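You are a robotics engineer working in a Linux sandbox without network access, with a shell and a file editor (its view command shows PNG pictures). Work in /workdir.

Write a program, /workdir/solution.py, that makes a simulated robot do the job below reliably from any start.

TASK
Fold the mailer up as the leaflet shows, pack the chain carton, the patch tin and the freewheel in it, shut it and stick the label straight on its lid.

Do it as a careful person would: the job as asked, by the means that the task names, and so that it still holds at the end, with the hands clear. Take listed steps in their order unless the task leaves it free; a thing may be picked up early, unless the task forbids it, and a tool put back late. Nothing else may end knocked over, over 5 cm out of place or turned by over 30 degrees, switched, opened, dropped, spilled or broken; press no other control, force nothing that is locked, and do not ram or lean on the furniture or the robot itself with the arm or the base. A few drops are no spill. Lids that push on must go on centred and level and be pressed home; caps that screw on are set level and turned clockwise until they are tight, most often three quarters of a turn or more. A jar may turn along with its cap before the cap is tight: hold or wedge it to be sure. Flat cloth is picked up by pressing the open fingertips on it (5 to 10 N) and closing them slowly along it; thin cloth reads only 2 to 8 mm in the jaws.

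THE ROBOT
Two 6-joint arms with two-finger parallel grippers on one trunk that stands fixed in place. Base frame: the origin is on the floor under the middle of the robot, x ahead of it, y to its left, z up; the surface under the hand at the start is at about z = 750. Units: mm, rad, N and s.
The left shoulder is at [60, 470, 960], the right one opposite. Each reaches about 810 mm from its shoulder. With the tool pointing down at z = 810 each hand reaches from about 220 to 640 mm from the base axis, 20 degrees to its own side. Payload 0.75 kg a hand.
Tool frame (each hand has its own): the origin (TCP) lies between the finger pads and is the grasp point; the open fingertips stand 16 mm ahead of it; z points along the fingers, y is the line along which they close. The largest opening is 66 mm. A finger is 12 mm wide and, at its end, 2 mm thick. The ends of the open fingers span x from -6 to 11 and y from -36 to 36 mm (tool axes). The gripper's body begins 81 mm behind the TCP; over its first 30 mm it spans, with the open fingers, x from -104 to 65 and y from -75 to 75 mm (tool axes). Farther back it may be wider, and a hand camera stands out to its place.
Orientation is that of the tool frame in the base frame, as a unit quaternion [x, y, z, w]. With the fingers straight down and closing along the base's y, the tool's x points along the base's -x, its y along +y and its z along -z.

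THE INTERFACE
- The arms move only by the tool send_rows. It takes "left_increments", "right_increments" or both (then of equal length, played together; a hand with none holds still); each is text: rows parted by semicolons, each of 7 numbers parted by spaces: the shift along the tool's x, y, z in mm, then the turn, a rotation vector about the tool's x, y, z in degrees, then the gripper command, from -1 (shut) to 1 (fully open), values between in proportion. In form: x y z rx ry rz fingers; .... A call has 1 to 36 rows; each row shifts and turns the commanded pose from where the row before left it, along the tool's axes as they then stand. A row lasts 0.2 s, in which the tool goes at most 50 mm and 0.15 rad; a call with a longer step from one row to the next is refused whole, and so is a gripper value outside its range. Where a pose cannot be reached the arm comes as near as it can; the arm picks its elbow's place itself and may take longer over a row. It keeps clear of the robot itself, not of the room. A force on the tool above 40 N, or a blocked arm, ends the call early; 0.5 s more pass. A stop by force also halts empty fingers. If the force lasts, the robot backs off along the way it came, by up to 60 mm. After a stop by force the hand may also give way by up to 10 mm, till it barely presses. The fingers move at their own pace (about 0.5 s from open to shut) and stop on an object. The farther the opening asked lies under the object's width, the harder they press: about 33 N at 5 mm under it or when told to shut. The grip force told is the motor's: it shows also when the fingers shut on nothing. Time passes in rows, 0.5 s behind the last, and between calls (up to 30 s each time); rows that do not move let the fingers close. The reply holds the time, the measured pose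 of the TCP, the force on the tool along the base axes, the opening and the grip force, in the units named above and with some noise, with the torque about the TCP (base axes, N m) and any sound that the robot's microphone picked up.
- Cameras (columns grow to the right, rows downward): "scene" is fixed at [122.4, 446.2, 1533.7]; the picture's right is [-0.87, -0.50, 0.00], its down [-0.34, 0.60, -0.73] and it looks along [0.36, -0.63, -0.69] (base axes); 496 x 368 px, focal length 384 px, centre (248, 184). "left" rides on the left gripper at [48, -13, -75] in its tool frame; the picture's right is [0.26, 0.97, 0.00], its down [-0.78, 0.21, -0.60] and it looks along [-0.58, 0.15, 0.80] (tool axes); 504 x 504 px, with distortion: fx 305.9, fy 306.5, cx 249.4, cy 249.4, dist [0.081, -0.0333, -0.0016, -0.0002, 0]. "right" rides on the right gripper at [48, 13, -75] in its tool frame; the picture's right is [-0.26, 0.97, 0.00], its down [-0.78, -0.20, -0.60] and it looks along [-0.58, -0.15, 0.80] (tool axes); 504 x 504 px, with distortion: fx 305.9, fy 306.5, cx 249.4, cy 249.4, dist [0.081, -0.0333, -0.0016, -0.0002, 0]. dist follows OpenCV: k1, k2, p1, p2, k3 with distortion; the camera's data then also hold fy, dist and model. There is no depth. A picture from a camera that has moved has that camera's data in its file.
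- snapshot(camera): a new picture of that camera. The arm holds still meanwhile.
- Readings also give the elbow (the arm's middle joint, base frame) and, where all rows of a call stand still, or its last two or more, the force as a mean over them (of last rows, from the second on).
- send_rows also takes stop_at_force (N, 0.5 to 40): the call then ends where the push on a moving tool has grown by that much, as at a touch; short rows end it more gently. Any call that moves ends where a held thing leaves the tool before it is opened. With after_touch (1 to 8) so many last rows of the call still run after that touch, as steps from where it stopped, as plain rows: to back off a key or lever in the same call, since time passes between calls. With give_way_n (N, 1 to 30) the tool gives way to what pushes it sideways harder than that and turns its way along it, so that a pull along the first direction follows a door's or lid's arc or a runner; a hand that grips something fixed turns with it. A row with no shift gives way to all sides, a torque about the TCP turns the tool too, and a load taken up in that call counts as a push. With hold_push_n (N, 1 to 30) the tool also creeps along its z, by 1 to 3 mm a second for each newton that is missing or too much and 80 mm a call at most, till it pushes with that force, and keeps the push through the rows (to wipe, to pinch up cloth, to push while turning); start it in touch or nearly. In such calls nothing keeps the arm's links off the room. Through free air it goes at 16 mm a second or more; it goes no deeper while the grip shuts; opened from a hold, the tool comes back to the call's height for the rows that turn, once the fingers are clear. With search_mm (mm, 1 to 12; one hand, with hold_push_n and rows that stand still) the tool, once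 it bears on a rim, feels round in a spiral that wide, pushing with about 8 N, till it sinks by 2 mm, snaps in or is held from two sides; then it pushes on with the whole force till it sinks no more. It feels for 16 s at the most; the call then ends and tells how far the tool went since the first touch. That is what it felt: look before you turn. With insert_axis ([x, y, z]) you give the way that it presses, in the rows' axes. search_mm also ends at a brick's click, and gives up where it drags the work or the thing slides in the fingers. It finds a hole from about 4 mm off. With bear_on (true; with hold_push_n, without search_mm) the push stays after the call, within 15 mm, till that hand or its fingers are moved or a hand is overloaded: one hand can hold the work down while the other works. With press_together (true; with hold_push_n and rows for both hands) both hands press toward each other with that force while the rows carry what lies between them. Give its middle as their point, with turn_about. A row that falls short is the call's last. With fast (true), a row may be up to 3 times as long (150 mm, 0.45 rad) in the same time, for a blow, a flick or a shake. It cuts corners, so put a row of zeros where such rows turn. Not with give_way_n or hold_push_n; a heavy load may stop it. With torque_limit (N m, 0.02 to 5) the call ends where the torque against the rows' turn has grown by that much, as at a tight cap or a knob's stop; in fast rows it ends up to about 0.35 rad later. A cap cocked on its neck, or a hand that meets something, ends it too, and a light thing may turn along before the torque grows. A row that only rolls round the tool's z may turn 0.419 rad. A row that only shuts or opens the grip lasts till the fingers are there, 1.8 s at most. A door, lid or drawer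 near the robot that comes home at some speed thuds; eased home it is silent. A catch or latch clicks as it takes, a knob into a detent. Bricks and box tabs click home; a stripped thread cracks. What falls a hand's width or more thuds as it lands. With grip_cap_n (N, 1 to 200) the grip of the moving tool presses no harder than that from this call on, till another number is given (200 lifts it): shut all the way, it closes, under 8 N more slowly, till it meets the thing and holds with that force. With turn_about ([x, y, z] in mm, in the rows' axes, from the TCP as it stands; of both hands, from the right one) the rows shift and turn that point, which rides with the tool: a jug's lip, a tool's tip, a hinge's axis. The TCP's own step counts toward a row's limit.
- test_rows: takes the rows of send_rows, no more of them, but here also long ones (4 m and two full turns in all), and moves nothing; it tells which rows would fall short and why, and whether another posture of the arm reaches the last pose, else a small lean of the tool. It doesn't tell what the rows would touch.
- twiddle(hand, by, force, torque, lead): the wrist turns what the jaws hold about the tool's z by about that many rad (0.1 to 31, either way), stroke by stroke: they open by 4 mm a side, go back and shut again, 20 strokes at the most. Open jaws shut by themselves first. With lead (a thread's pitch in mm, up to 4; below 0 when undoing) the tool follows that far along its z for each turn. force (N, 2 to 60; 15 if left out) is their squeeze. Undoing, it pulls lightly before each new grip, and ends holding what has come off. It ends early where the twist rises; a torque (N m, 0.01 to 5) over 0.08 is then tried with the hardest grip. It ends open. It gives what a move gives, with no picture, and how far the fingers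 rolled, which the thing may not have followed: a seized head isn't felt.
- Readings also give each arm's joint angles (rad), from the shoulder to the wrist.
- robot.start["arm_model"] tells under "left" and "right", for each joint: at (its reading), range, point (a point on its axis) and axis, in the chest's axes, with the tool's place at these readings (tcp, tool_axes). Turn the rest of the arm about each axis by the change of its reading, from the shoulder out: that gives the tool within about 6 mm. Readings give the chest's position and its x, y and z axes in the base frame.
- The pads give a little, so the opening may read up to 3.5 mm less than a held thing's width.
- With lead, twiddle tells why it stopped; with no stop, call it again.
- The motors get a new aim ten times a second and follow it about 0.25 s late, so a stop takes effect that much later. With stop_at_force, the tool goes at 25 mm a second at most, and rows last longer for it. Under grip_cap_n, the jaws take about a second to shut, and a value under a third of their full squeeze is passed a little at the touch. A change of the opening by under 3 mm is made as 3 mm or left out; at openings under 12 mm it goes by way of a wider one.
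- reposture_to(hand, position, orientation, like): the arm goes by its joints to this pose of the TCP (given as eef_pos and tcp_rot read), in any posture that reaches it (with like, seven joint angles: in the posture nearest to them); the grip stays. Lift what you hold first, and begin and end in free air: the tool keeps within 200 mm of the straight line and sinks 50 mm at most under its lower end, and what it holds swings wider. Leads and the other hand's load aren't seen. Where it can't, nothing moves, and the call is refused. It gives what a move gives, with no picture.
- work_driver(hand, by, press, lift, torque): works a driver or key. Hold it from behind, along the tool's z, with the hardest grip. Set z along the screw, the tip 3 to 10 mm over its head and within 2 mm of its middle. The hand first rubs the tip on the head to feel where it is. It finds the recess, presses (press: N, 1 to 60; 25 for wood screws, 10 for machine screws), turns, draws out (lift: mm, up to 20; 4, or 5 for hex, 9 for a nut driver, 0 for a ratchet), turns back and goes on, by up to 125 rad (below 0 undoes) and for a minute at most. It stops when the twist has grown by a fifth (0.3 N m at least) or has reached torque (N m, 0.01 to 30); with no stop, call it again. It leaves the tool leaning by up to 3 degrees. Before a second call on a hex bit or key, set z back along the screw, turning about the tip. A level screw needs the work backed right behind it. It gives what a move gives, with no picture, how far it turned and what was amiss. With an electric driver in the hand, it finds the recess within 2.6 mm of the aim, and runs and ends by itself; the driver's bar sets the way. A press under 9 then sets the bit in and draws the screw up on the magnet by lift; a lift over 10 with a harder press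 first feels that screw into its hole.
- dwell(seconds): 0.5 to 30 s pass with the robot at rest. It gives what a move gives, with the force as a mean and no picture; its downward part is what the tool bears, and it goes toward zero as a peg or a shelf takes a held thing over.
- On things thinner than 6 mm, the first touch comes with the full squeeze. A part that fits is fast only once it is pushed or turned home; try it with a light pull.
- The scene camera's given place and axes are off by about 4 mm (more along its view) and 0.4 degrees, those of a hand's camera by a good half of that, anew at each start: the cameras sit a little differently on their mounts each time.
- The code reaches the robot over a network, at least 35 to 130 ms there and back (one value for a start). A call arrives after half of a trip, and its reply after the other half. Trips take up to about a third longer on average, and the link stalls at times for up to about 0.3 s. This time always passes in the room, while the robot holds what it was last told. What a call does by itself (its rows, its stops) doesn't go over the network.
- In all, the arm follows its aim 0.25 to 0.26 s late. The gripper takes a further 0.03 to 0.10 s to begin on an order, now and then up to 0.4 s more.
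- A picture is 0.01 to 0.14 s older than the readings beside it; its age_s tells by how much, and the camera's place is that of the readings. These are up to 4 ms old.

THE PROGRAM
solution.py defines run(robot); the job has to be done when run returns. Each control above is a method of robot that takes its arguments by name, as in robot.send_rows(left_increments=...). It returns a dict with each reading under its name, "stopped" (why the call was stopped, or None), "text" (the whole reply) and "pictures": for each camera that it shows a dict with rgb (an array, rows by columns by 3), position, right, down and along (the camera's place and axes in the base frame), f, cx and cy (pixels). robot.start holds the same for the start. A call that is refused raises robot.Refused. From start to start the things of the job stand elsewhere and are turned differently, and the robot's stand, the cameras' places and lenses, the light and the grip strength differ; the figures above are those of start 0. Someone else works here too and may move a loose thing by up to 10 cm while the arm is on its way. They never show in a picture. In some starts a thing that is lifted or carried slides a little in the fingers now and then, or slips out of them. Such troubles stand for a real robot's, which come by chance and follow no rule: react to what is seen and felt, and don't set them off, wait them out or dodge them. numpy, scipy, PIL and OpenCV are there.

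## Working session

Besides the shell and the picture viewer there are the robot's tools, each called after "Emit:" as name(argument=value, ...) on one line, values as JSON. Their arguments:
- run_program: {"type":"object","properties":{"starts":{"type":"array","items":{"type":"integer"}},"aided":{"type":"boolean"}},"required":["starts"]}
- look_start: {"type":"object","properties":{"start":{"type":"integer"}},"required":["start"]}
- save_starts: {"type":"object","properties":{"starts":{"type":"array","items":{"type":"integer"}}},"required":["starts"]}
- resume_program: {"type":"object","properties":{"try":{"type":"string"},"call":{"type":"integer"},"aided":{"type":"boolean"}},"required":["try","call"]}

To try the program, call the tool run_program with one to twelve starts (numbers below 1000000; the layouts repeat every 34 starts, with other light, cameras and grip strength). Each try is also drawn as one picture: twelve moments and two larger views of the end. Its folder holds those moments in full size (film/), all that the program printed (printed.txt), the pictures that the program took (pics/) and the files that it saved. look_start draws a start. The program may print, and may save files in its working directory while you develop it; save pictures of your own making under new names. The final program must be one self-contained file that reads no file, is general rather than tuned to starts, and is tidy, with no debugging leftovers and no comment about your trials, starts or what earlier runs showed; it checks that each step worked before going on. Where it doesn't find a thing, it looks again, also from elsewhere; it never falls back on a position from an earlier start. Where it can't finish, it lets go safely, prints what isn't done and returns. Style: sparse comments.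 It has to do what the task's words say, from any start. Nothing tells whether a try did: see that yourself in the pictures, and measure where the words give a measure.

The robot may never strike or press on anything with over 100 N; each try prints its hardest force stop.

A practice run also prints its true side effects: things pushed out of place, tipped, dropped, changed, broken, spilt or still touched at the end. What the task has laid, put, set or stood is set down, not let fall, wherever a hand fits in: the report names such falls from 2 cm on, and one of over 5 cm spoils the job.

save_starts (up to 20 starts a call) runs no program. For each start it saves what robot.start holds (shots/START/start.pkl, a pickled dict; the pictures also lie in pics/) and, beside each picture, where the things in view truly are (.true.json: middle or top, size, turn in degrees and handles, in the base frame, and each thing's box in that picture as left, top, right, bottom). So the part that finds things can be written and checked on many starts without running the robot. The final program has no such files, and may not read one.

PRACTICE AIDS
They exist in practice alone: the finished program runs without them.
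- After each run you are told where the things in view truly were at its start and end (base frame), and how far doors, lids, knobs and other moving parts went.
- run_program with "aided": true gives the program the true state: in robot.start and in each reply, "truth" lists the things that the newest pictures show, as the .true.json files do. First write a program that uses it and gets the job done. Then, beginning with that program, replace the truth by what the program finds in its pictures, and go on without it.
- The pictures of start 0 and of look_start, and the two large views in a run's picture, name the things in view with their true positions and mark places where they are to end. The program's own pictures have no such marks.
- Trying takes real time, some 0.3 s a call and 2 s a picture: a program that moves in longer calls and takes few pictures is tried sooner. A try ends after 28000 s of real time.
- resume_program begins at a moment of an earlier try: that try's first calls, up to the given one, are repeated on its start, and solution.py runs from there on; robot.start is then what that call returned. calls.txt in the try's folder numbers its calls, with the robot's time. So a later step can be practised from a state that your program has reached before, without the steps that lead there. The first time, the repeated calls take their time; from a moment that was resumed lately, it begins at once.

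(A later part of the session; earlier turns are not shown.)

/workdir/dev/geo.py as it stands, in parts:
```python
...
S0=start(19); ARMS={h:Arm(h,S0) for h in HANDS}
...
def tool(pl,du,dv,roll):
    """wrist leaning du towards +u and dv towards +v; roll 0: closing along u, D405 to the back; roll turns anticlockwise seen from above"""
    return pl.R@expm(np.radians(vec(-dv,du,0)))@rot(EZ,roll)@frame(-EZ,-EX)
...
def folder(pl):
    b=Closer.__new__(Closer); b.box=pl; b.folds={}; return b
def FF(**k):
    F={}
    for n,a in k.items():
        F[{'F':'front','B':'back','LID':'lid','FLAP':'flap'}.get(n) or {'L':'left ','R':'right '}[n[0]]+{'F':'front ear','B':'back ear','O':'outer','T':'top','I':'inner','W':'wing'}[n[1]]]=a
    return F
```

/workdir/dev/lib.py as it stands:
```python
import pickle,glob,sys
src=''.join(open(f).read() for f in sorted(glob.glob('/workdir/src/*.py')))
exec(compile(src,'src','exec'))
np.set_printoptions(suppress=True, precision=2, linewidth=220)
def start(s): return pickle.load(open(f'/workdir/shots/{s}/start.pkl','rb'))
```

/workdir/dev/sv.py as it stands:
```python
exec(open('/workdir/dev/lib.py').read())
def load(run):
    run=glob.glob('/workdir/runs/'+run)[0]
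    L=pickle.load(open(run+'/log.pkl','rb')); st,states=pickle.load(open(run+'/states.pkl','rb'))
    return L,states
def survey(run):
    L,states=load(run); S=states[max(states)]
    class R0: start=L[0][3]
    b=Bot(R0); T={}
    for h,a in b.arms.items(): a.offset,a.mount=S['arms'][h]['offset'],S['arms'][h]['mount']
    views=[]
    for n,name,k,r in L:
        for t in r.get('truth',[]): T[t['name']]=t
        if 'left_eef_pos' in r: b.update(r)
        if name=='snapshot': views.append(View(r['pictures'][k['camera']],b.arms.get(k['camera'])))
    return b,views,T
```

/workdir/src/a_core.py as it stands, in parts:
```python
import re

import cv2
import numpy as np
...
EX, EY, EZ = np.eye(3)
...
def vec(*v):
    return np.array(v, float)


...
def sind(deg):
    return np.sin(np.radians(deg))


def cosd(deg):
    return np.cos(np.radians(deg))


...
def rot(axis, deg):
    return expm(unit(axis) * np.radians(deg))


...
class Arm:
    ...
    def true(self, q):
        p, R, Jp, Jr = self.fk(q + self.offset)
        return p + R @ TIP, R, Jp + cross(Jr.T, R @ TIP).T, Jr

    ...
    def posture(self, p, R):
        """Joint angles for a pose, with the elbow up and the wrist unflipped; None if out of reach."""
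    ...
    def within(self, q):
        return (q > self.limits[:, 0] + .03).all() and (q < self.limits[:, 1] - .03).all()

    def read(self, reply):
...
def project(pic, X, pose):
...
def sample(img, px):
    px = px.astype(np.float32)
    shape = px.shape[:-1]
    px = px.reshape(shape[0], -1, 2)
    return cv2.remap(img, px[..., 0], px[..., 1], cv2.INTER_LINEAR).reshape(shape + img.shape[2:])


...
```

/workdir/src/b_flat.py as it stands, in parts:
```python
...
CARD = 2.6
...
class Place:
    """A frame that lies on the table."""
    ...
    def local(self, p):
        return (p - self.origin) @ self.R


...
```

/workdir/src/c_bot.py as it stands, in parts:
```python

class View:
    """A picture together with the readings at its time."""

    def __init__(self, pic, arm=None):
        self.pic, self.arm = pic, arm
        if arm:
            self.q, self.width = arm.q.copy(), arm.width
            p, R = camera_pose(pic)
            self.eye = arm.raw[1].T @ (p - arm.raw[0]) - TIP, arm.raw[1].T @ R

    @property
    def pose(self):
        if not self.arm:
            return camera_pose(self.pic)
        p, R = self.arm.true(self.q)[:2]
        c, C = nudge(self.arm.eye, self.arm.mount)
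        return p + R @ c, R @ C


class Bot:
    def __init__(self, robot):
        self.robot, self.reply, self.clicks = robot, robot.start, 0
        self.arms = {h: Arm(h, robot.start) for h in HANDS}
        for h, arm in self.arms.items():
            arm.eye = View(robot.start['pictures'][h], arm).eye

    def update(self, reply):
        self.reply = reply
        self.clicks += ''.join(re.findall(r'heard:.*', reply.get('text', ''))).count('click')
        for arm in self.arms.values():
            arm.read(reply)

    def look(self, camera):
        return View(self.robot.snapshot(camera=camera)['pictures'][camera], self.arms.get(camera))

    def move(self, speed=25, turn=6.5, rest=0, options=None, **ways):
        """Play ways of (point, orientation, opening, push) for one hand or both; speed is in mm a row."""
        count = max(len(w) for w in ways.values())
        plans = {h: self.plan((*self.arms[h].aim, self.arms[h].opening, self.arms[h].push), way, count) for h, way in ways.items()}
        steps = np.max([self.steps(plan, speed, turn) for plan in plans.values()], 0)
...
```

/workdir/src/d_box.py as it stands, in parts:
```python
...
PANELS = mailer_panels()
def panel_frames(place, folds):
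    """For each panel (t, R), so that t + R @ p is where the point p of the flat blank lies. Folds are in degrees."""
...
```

```bash
cd /workdir; python - <<'E'
s=open('src/c_bot.py').read()
s=s.replace('''        return p + R @ c, R @ C


class Bot:''','''        return p + R @ c, R @ C

    @cached_property
    def free(self):
        """Where the hand's own fingers don't hide the view."""
        mask = np.zeros(self.pic['rgb'].shape[:2], np.uint8)
        mask[2:-2, 2:-2] = 1
        for s in (-1, 1) if self.arm else ():
            px = project(self.pic, (FINGER + EY * self.width / 2) * [1, s, 1], self.eye)
            cv2.fillConvexPoly(mask, cv2.convexHull(px.astype(np.int32)), 0)
        return cv2.erode(mask, np.ones((9, 9), np.uint8), borderValue=1)

    @cached_property
    def logs(self):
        return np.log(cv2.GaussianBlur(self.pic['rgb'].astype(np.float32), (0, 0), .7) + 10)

    def flatten(self, image, points):
        """An image's values at a grid of points in the room; NaN where they aren't in view."""
        px = project(self.pic, points, self.pose)
        return np.where(sample(self.free, px) > 0, sample(image.astype(np.float32), px), np.nan)


class Bot:''')
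s=s.replace('''

class View:''','''

FINGER = np.array([(x, y, -back) for back, xs, ys in ((0, (-5, 5), (0, 2)), (16, (-11, 10), (1, 8)), (78, (-34, 32), (6, 32)))
                   for x in xs for y in ys], float)


class View:''',1)
open('src/c_bot.py','w').write(s)
s=open('src/a_core.py').read()
s=s.replace("import re\n","import re\nfrom functools import cached_property\n",1)
open('src/a_core.py','w').write(s)
E
cat > src/e_eye.py <<'E'


def grid(xs, ys):
    return np.stack(np.meshgrid(xs, ys), -1).astype(float)


def round_rectangle(length, width, *offsets):
    """Pairs of points along a rectangle, each offset outwards from it."""
    pairs = []
    for n, half in ((vec(1, 0), (length / 2, width / 2)), (vec(0, 1), (width / 2, length / 2))):
        for t in np.linspace(5 - half[1], half[1] - 5, int(half[1] / 3)):
            pairs += [[s * (n * (half[0] + d) + n[::-1] * t) for d in pair] for s in (-1, 1) for pair in offsets]
    return np.array(pairs)


def round_circle(*radii):
    return np.array([[r * vec(cosd(a), sind(a)) for r in pair] for a in range(0, 360, 10) for pair in radii])


def coloured(channel, least):
    def mask(logs):
        found = (logs[..., channel] - logs[..., 0] > least) & (logs.argmax(2) == channel)
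        return cv2.morphologyEx(found.astype(np.uint8), cv2.MORPH_CLOSE, np.ones((11, 11), np.uint8))
    return mask


def brass(logs):
    return 2 * (logs[..., 0] - logs[..., 2])


def red(logs):
    return logs[..., 0]


# name: turns to try, then for finding and for fitting: what stands out, and pairs of points where it does and doesn't
PATTERNS = {
    'chain carton': (range(0, 180, 10), coloured(2, .45), round_rectangle(100, 52, (-7, 14)), red, round_rectangle(94, 45, (0, -3), (0, 3))),
    'patch tin': (range(0, 180, 10), coloured(1, .3), round_rectangle(70, 40, (-6, 14)), red, round_rectangle(63, 34, (0, -3), (0, 3))),
    'freewheel': ([0], brass, round_circle((21, 28.5), (21, 27)), brass, round_circle((23, 26.5), (19.5, 16))),
    'label': (range(0, 360, 10), lambda logs: logs[..., 2], round_rectangle(85, 60, (-4, 6)), red, round_rectangle(85, 60, (-1.5, 1.5)))}


def match(view, image, pairs, z, around, reach, turns, step):
    """How well, and where, a pattern that lies flat at height z fits best."""
    k, m = int(reach / step), int(np.linalg.norm(pairs, axis=2).max() / step) + 1
    axis, size = np.arange(-k - m, k + m + 1) * step, 2 * k + 1
    flat = view.flatten(image, around.flat(grid(axis, axis), z))
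    best = -1, None
    for turn in turns:
        score = np.zeros((size, size), np.float32)
        for (i, j), (a, b) in np.round(pairs @ rot(EZ, turn)[:2, :2].T / step).astype(int) + m:
            score += np.nan_to_num(np.clip(flat[j:j + size, i:i + size] - flat[b:b + size, a:a + size], -1, 1))
        j, i = np.unravel_index(cv2.GaussianBlur(score, (0, 0), 1).argmax(), score.shape)
        if score[j, i] / len(pairs) > best[0]:
            best = score[j, i] / len(pairs), Place(*around.flat(vec(i - k, j - k) * step)[:2], around.xyt[2] + np.radians(turn))
    return best


def find_pattern(view, name, z, around, reach):
    """How well a thing whose top is at height z shows in a view, and its place."""
    turns, coarse, outline, fine, lines = PATTERNS[name]
    score, place = match(view, coarse(view.logs), outline, z, around, reach, turns, 3)
    if score < .4:
        return 0, None
    fit, place = match(view, fine(view.logs), lines, z, place, 10, np.arange(-12, 13) if turns[1:] else [0], .7)
    return (score, fit), place
E
cat > tmp/t1.py <<'E'
exec(open('/workdir/dev/sv.py').read())
import time
for s in (0,5,12,7):
    b,V,T=survey('086_start%d'%s)
    for n,z,idx,ar,re in (('chain carton',18,(6,8,10,11,12),Place(430,150,0),270),('patch tin',17,(6,8,10,11,12),Place(430,150,0),270),('freewheel',17,(6,8,10,11,12),Place(430,150,0),270),('label',75,(4,5),Place(450,-470,0),210)):
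        t=T[n]; o='%2d %-12s'%(s,n); t0=time.time()
        for i in idx:
            sc,p=find_pattern(V[i],n,z,ar,re)
            o+=' | '+('%.2f %.2f %4.0f %4.0f %3.0f'%(*sc,*(p.xyt[:2]-t['centre'][:2]),(np.degrees(p.xyt[2])-t['yaw']+(90 if n!='label' else 0))%180-90) if p else ' '*23)
        print(o,'%.1fs'%((time.time()-t0)/len(idx)))
im=[V[i].pic['rgb']//2+V[i].pic['rgb']//2*V[i].free[...,None]+(1-V[i].free[...,None])*np.uint8([60,0,0]) for i in (4,11)]
cv2.imwrite('/workdir/tmp/m.png',np.hstack(im)[...,::-1])
E
python tmp/t1.py
```

```text
 0 chain carton |                         |                         | 1.00 0.22   -1    2   0 | 0.98 0.21   -1    6   0 | 0.52 0.13   -1    2   0 0.1s
 0 patch tin    | 0.71 0.23   -1    5  -1 | 0.82 0.42   -2    4   0 | 0.41 0.16   -2    5   2 | 1.00 0.26   -1    5  -1 |                         0.1s
 0 freewheel    | 0.66 0.60   -1    4 -11 | 0.87 0.83   -2    3 -11 | 0.85 0.76   -1    4 -11 | 0.51 0.48   -0    5 -11 |                         0.0s
 0 label        | 0.90 0.65    3    3   0 | 0.93 0.55    1    3  -1 0.1sTraceback (most recent call last):
  File "/workdir/tmp/t1.py", line 4, in <module>
    b,V,T=survey('086_start%d'%s)
          ~~~~~~^^^^^^^^^^^^^^^^^
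  File "<string>", line 14, in survey
  File "src", line 375, in update
AttributeError: 'int' object has no attribute 'findall'
```

View /workdir/tmp/m.png

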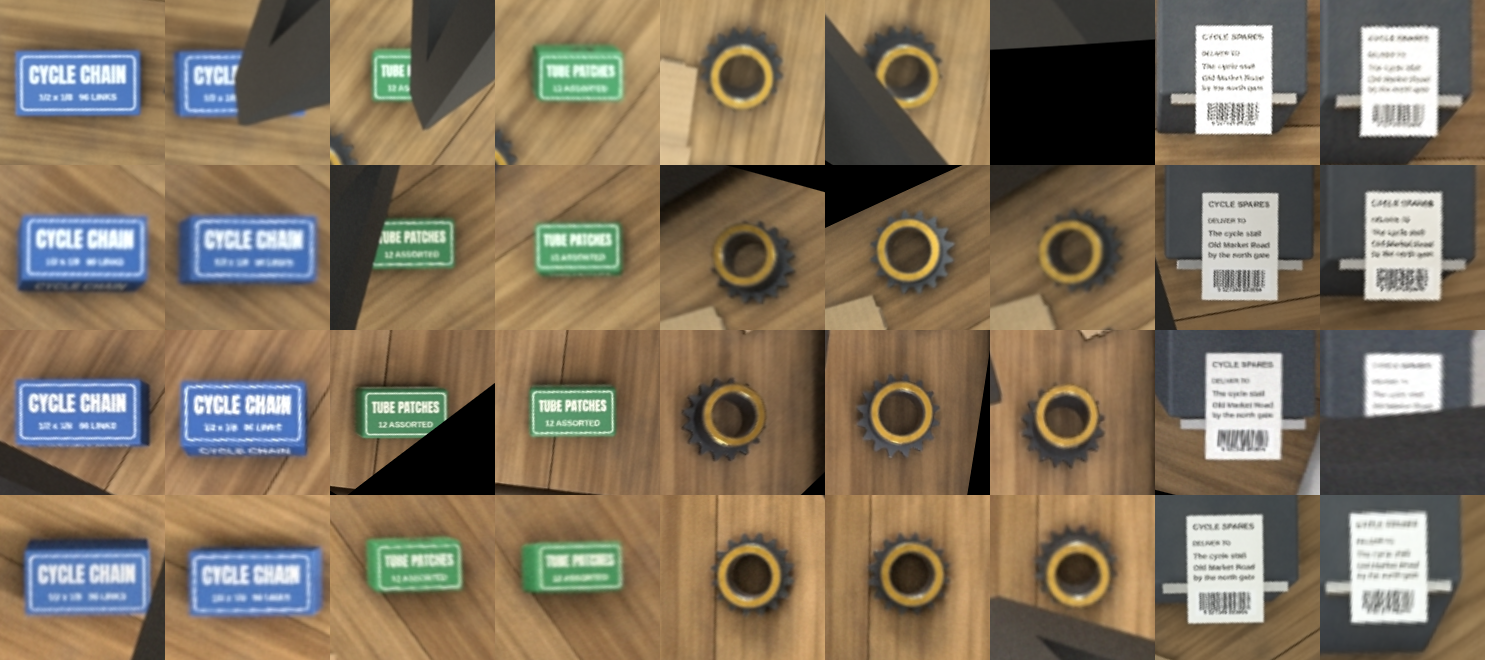

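```bash
cd /workdir; sed -i 's/,ar,re /,ar,rr /; s/ar,re)/ar,rr)/' tmp/t1.py; python tmp/t1.py
```

```text
 0 chain carton |                         |                         | 1.00 0.22   -1    2   0 | 0.98 0.21   -1    6   0 | 0.52 0.13   -1    2   0 0.1s
 0 patch tin    | 0.71 0.23   -1    5  -1 | 0.82 0.42   -2    4   0 | 0.41 0.16   -2    5   2 | 1.00 0.26   -1    5  -1 |                         0.1s
 0 freewheel    | 0.66 0.60   -1    4 -11 | 0.87 0.83   -2    3 -11 | 0.85 0.76   -1    4 -11 | 0.51 0.48   -0    5 -11 |                         0.0s
 0 label        | 0.90 0.65    3    3   0 | 0.93 0.55    1    3  -1 0.2s
 5 chain carton |                         |                         |                         | 0.98 0.20    1   -2  -1 | 1.00 0.22    3   -4   0 0.1s
 5 patch tin    |                         |                         | 0.59 0.30    3   -2   1 | 0.96 0.33    1   -0   1 | 0.95 0.23    1   -4   2 0.1s
 5 freewheel    | 0.63 0.66    1    0 -60 |                         | 0.79 0.76    5   -2 -60 | 0.90 0.86    2   -1 -60 | 0.67 0.64    2   -3 -60 0.0s
 5 label        | 0.95 0.76    1   -2   0 | 0.95 0.63    1   -1  -1 0.2s
12 chain carton |                         |                         |                         | 1.00 0.24    4    1  -1 | 1.00 0.19    3    2  -1 0.1s
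12 patch tin    |                         |                         | 0.65 0.48    6    2  -1 | 0.90 0.51    4    0   0 | 0.97 0.32    4    2   1 0.1s
12 freewheel    | 0.67 0.69    4   -1  -1 |                         | 0.84 0.80    7    2  -1 | 0.94 0.87    5    0  -1 | 0.73 0.67    5    2  -1 0.0s
12 label        | 0.95 0.69    6   -2   0 | 0.45 0.27    5    2  -1 0.2s
 7 chain carton |                         |                         |                         | 0.77 0.19    1    6   0 | 1.00 0.19    2    5   1 0.1s
 7 patch tin    | 1.00 0.21   -4   15   1 | 1.00 0.34    5    7   1 | 1.00 0.30    9    4   2 | 0.94 0.27    7    6   1 |                         0.1s
 7 freewheel    |                         |                         | 0.91 0.81    5    1  -2 | 0.94 0.79    3    2  -2 | 0.67 0.53    4    2  -2 0.0s
 7 label        | 0.95 0.70   12    4   1 | 0.92 0.52   12    5   1 0.2s
```

View /workdir/tmp/m.png

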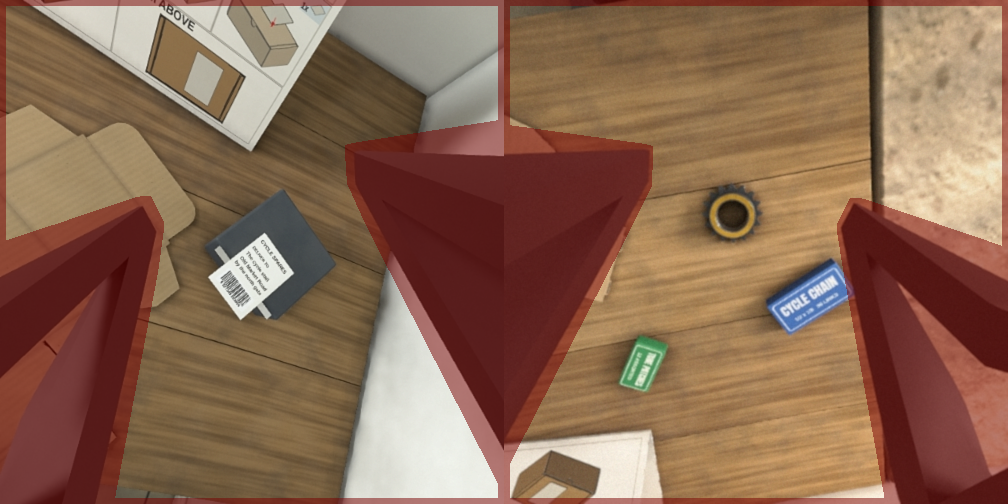

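```bash
cd /workdir; python - <<'E'
import cv2,numpy as np
im=cv2.imread('shots/12/pics/000_right.png'); im=cv2.rotate(im,cv2.ROTATE_180)
c=im[0:270,0:310]; cv2.imwrite('tmp/m.png',cv2.resize(c,None,fx=3.6,fy=3.6,interpolation=cv2.INTER_CUBIC))
E
```

```text
(no output)
```

View /workdir/tmp/m.png

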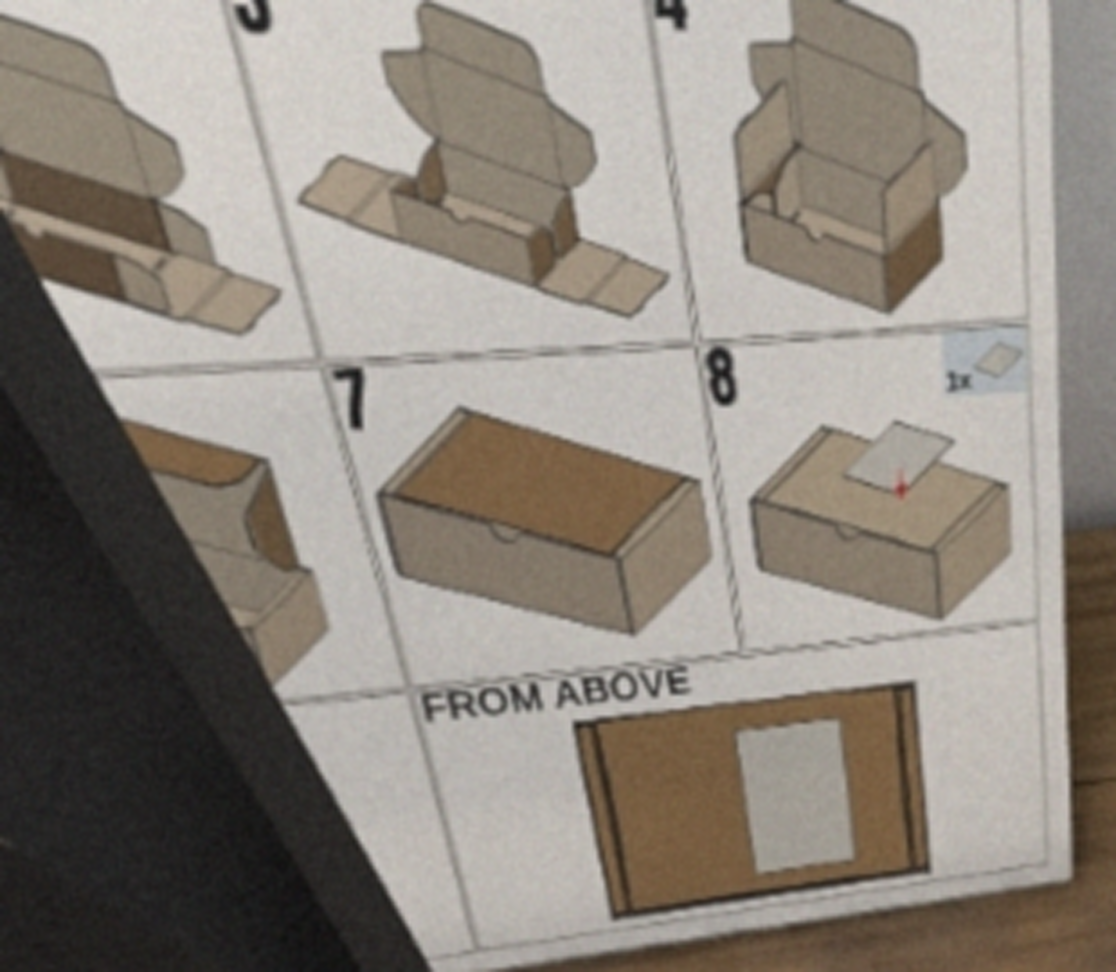

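```bash
cd /workdir; cat >> src/e_eye.py <<'E'


def table_room(views):
    """How far back the table is free behind the working spot, and how far it reaches to the left."""
    xs, ys = np.arange(280, 720, 3), np.arange(-105, 440, 3)
    points = Place(0, 0, 0).flat(grid(xs, ys), 0)
    wood, white, seen = np.zeros((3,) + points.shape[:2], bool)
    for view in views:
        warmth, blue = (view.flatten(x, points) for x in (view.logs[..., 0] - view.logs[..., 2], view.logs[..., 2]))
        middle = np.ix_((ys > 100) & (ys < 280), xs < 600)
        warmth, blue = warmth - np.nanmedian(warmth[middle]), blue - np.nanmedian(blue[middle])
        wood |= np.abs(warmth) < .2
        white |= (warmth < -.35) & (blue > .5)
        seen |= ~np.isnan(blue)
    white = cv2.morphologyEx(white.astype(np.uint8), cv2.MORPH_OPEN, np.ones((9, 3), np.uint8))
    back = xs[white[ys < 85].any(0) & (xs > 560)]
    left = ys[(wood[:, xs < 600].sum(1) < .3 * seen[:, xs < 600].sum(1) + 1) & (ys > 260)]
    return np.append(back, xs[-1])[0], np.append(left, ys[-1])[0]
E
cat > tmp/t2.py <<'E'
exec(open('/workdir/dev/sv.py').read())
ims=[]
for run in sys.argv[1:]:
    b,V,T=survey(run); r=table_room(V[10:13]); print(run,r)
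    xs,ys=np.arange(760,180,-2.5),np.arange(460,-200,-2.5); P=np.stack(np.broadcast_arrays(xs[:,None],ys[None,:],750.),-1)
    im=np.zeros(P.shape,np.float32)
    for v in (V[12],V[10],V[11]):
        f=np.stack([v.flatten(v.pic['rgb'][...,c],P) for c in range(3)],-1); im=np.where(np.isnan(f),im,f)
    im=im.astype(np.uint8); im[int((760-r[0])/2.5),:]=(255,0,0); im[:,int((460-r[1])/2.5)]=(255,0,0); ims.append(im)
while len(ims)%4: ims.append(ims[0]*0)
cv2.imwrite('/workdir/tmp/m.png',np.vstack([np.hstack(ims[i:i+4]) for i in range(0,len(ims),4)])[...,::-1])
E
python tmp/t2.py 086_start0 086_start5 086_start12 086_start7
```

```text
086_start0 (np.int64(718), np.int64(306))
086_start5 (np.int64(646), np.int64(300))
086_start12 (np.int64(631), np.int64(306))
086_start7 (np.int64(700), np.int64(309))
```

View /workdir/tmp/m.png

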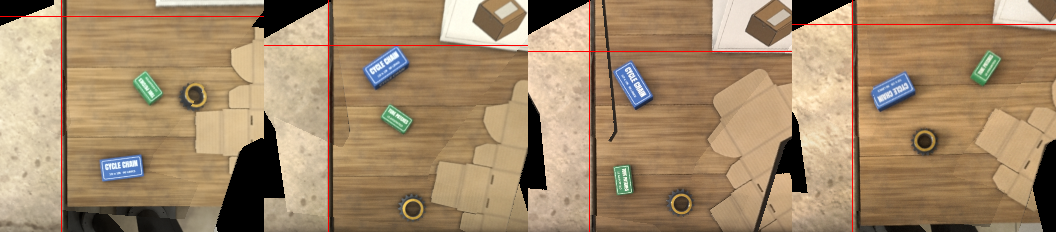

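```bash
cd /workdir; sed -i 's/        wood |= np.abs(warmth) < .2$/        wood |= (np.abs(warmth) < .2) \& (blue > -.4)/' src/e_eye.py; python tmp/t2.py 086_start0 086_start5 086_start12 086_start7
cat >> src/d_box.py <<'E'


def panel_edges():
    """Points along every panel's outline, with their directions; creases count for the panel nearer the base."""
    points, names = [], []
    for name, (parent, at, away, outline) in PANELS.items():
        for a, b in zip(outline, np.roll(outline, -1, 0)):
            length = np.linalg.norm(b - a)
            if length > 9 and not (parent and np.abs(np.array([a, b]) @ away[:2] - at @ away).max() < .1):
                count = int(length / 6)
                points += [(*(a + (b - a) * (i + .5) / count), CARD / 2, *(b - a) / length, 0) for i in range(count)]
                names += [name] * count
    return np.array(points).reshape(-1, 2, 3), np.array(names)


EDGES, EDGE_PANELS = panel_edges()
PANEL_MAP = np.full((620, 620), -1, np.int32)
for number, (*_, corners) in enumerate(PANELS.values()):
    cv2.fillPoly(PANEL_MAP, [np.round(corners + 310).astype(np.int32)], number)


def carried_by(name):
    """A panel and all that hangs on it."""
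    return [name] + [n for child, (parent, *_) in PANELS.items() if parent == name for n in carried_by(child)]


def visible_edges(eye, place, folds, names):
    """The points and directions of these panels' edges, and which of them no other panel hides."""
    frames = panel_frames(place, folds)
    points, along = [], []
    for name in names:
        t, R = frames[name]
        edges = EDGES[EDGE_PANELS == name]
        points.append(t + edges[:, 0] @ R.T + R[:, 2] * np.sign((eye - t) @ R[:, 2]) * CARD / 2)
        along.append(edges[:, 1] @ R.T)
    points = np.vstack(points)
    open_to_view = np.ones(len(points), bool)
    for number, name in enumerate(PANELS):
        t, R = frames[name]
        a, b = (points - t) @ R, (eye - t) @ R
        share = (CARD / 2 - a[:, 2]) / (b[2] - a[:, 2] + 1e-9)
        i, j = np.clip(np.round(a + share[:, None] * (b - a))[:, :2].T + 310, 0, 619).astype(int)
        open_to_view &= (PANEL_MAP[j, i] != number) | (share * np.linalg.norm(b - a, axis=1) < 3) | (share > 1)
    return points, np.vstack(along), open_to_view
E
cat > dev/views3.py <<'E'
exec(open('/workdir/dev/geo.py').read())
class R0: start=S0
b=Bot(R0); rng=np.random.default_rng(1); h='right'; arm=b.arms[h]
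v0=View(S0['pictures'][h],arm); v0.width=66; free=v0.free
TR=dict(F=90,B=90,LF=90,RF=90,LB=90,RB=90,RO=90,RT=86,RI=94,LO=90,LT=86,LI=94)
ST=[(FF(RB=100,LB=100),['right back ear','left back ear','right inner','left inner','base','front','right front ear','left front ear']),(FF(RB=100,LB=100,F=88,LF=90,RF=90,RO=48),['front','right front ear','left front ear','right inner','base','lid']),
    (FF(**TR,LID=-30),['base','front','right top','left top','lid','flap','right wing','left wing']),(FF(**TR,LID=8,FLAP=50),['lid','flap','right wing','left wing'])]
def ev(q):
    p,R=arm.true(q)[:2]; c,C=p+R@arm.eye[0],R@arm.eye[1]; out=[]
    for x in (330,368):
        pl=Place(x,0,-np.pi/2)
        for F,names in ST:
            for n in names:
                P=(lambda t,Q:t+EDGES[EDGE_PANELS==n][:,0]@Q.T)(*panel_frames(pl,F)[n]) if (x,id(F),n) not in CACHE else CACHE[x,id(F),n]; CACHE[x,id(F),n]=P
                out.append((sample(free,project(v0.pic,P,(c,C))[None])[0]*np.minimum(1,330/np.linalg.norm(P-c,axis=1))).mean())
    return np.array(out),p,R,c
CACHE={}; pl=Place(350,0,-np.pi/2); res=[]
BODY=np.array([(x,y,z) for x in(-120,65) for y in(-75,75) for z in(-97,-200)]+[(0,36,0),(0,-36,0)],float)
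def cost(q):
    p,R=arm.true(q)[:2]; B=pl.local(p+BODY@R.T)
    if not arm.within(q) or B[:,0].min()<130 or B[:,2].min()<140 or abs(q[3])>1.2 or q[4]<.4 or q[2]<.4 or B[:,1].max()>200 or B[:,1].min()<-190: return -1
    return np.sqrt(ev(q)[0]+.01).mean()
for roll in ((-2.9,-1.5),(-1.5,0),(0,1.5),(1.5,2.9)):
    best=(-2,None)
    for it in range(2500):
        if it<1500 or best[0]<0: q=vec(rng.uniform(0,1.3),rng.uniform(-.3,.9),rng.uniform(.6,2.3),rng.uniform(-1.2,1.2),rng.uniform(.4,2),rng.uniform(*roll))
        else: q=best[1]+rng.normal(0,.06,6); q[5]=np.clip(q[5],*roll)
        c=cost(q)
        if c>best[0]: best=c,q
    o,p,R,c=ev(best[1]); print('%.2f'%best[0],tuple(np.round(best[1],2).tolist()),pl.local(p).round(),(R[:,2]@pl.R).round(2),pl.local(c).round(),(o[:len(o)//2]*10).astype(int))
f=folder(pl)
for t in ((0,0,180),(0,-12,180),(35,10,-139),(31,7,-82),(10,0,0),(0,0,90)): print(t,arm.posture(pl((90,0,50)),f.tool(1,*t)))
E
time python dev/views3.py
```

```text
086_start0 (np.int64(718), np.int64(297))
086_start5 (np.int64(646), np.int64(291))
086_start12 (np.int64(631), np.int64(294))
086_start7 (np.int64(700), np.int64(297))
0.90 (0.37, 0.35, 1.67, 0.54, 1.31, -1.52) [230.  46. 153.] [-0.42 -0.3  -0.86] [308.  64. 214.] [ 9  7  3  5  8  6  9  6  8  9  7 10  8  3  8  8 10  7  9  9 10  7  9  9 10  7]
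0.91 (0.28, 0.24, 1.89, 0.67, 1.34, -1.15) [253.  -2. 163.] [-0.53 -0.37 -0.77] [333.   1. 224.] [ 9  7  9  5  8  7  9  6  8  9  7 10  8  3  8  8 10  7  8  9 10  7  9  6 10  7]
0.88 (0.59, -0.12, 1.96, 0.72, 1.21, 0.0) [169. -83. 267.] [-0.6  -0.22 -0.77] [ 229. -106.  345.] [8 6 4 5 7 7 9 6 8 9 7 4 7 6 7 8 9 7 8 9 9 7 9 5 9 5]
0.91 (0.43, 0.14, 1.94, 1.16, 0.68, 2.26) [154. 101. 230.] [-0.76  0.27 -0.59] [223. 117. 303.] [ 9  8  6  6  8  7  8  6  8  9  7 10  8  7  8  8  9  7  9  9 10  8  7  3 10  8]
(0, 0, 180) [ 0.93  0.61  1.52 -0.    1.02 -2.22]
(0, -12, 180) [ 1.01  0.55  1.65 -0.24  0.85 -1.99]
(35, 10, -139) [0.67 0.53 1.85 0.95 0.74 2.38]
(31, 7, -82) [0.7  0.51 1.84 0.83 0.69 1.5 ]
(10, 0, 0) [0.86 0.55 1.64 0.15 0.83 0.76]
(0, 0, 90) [ 0.92  0.62  1.48 -0.    1.04 -0.65]
real	0m12.097s
user	0m12.094s
sys	0m0.065s
```

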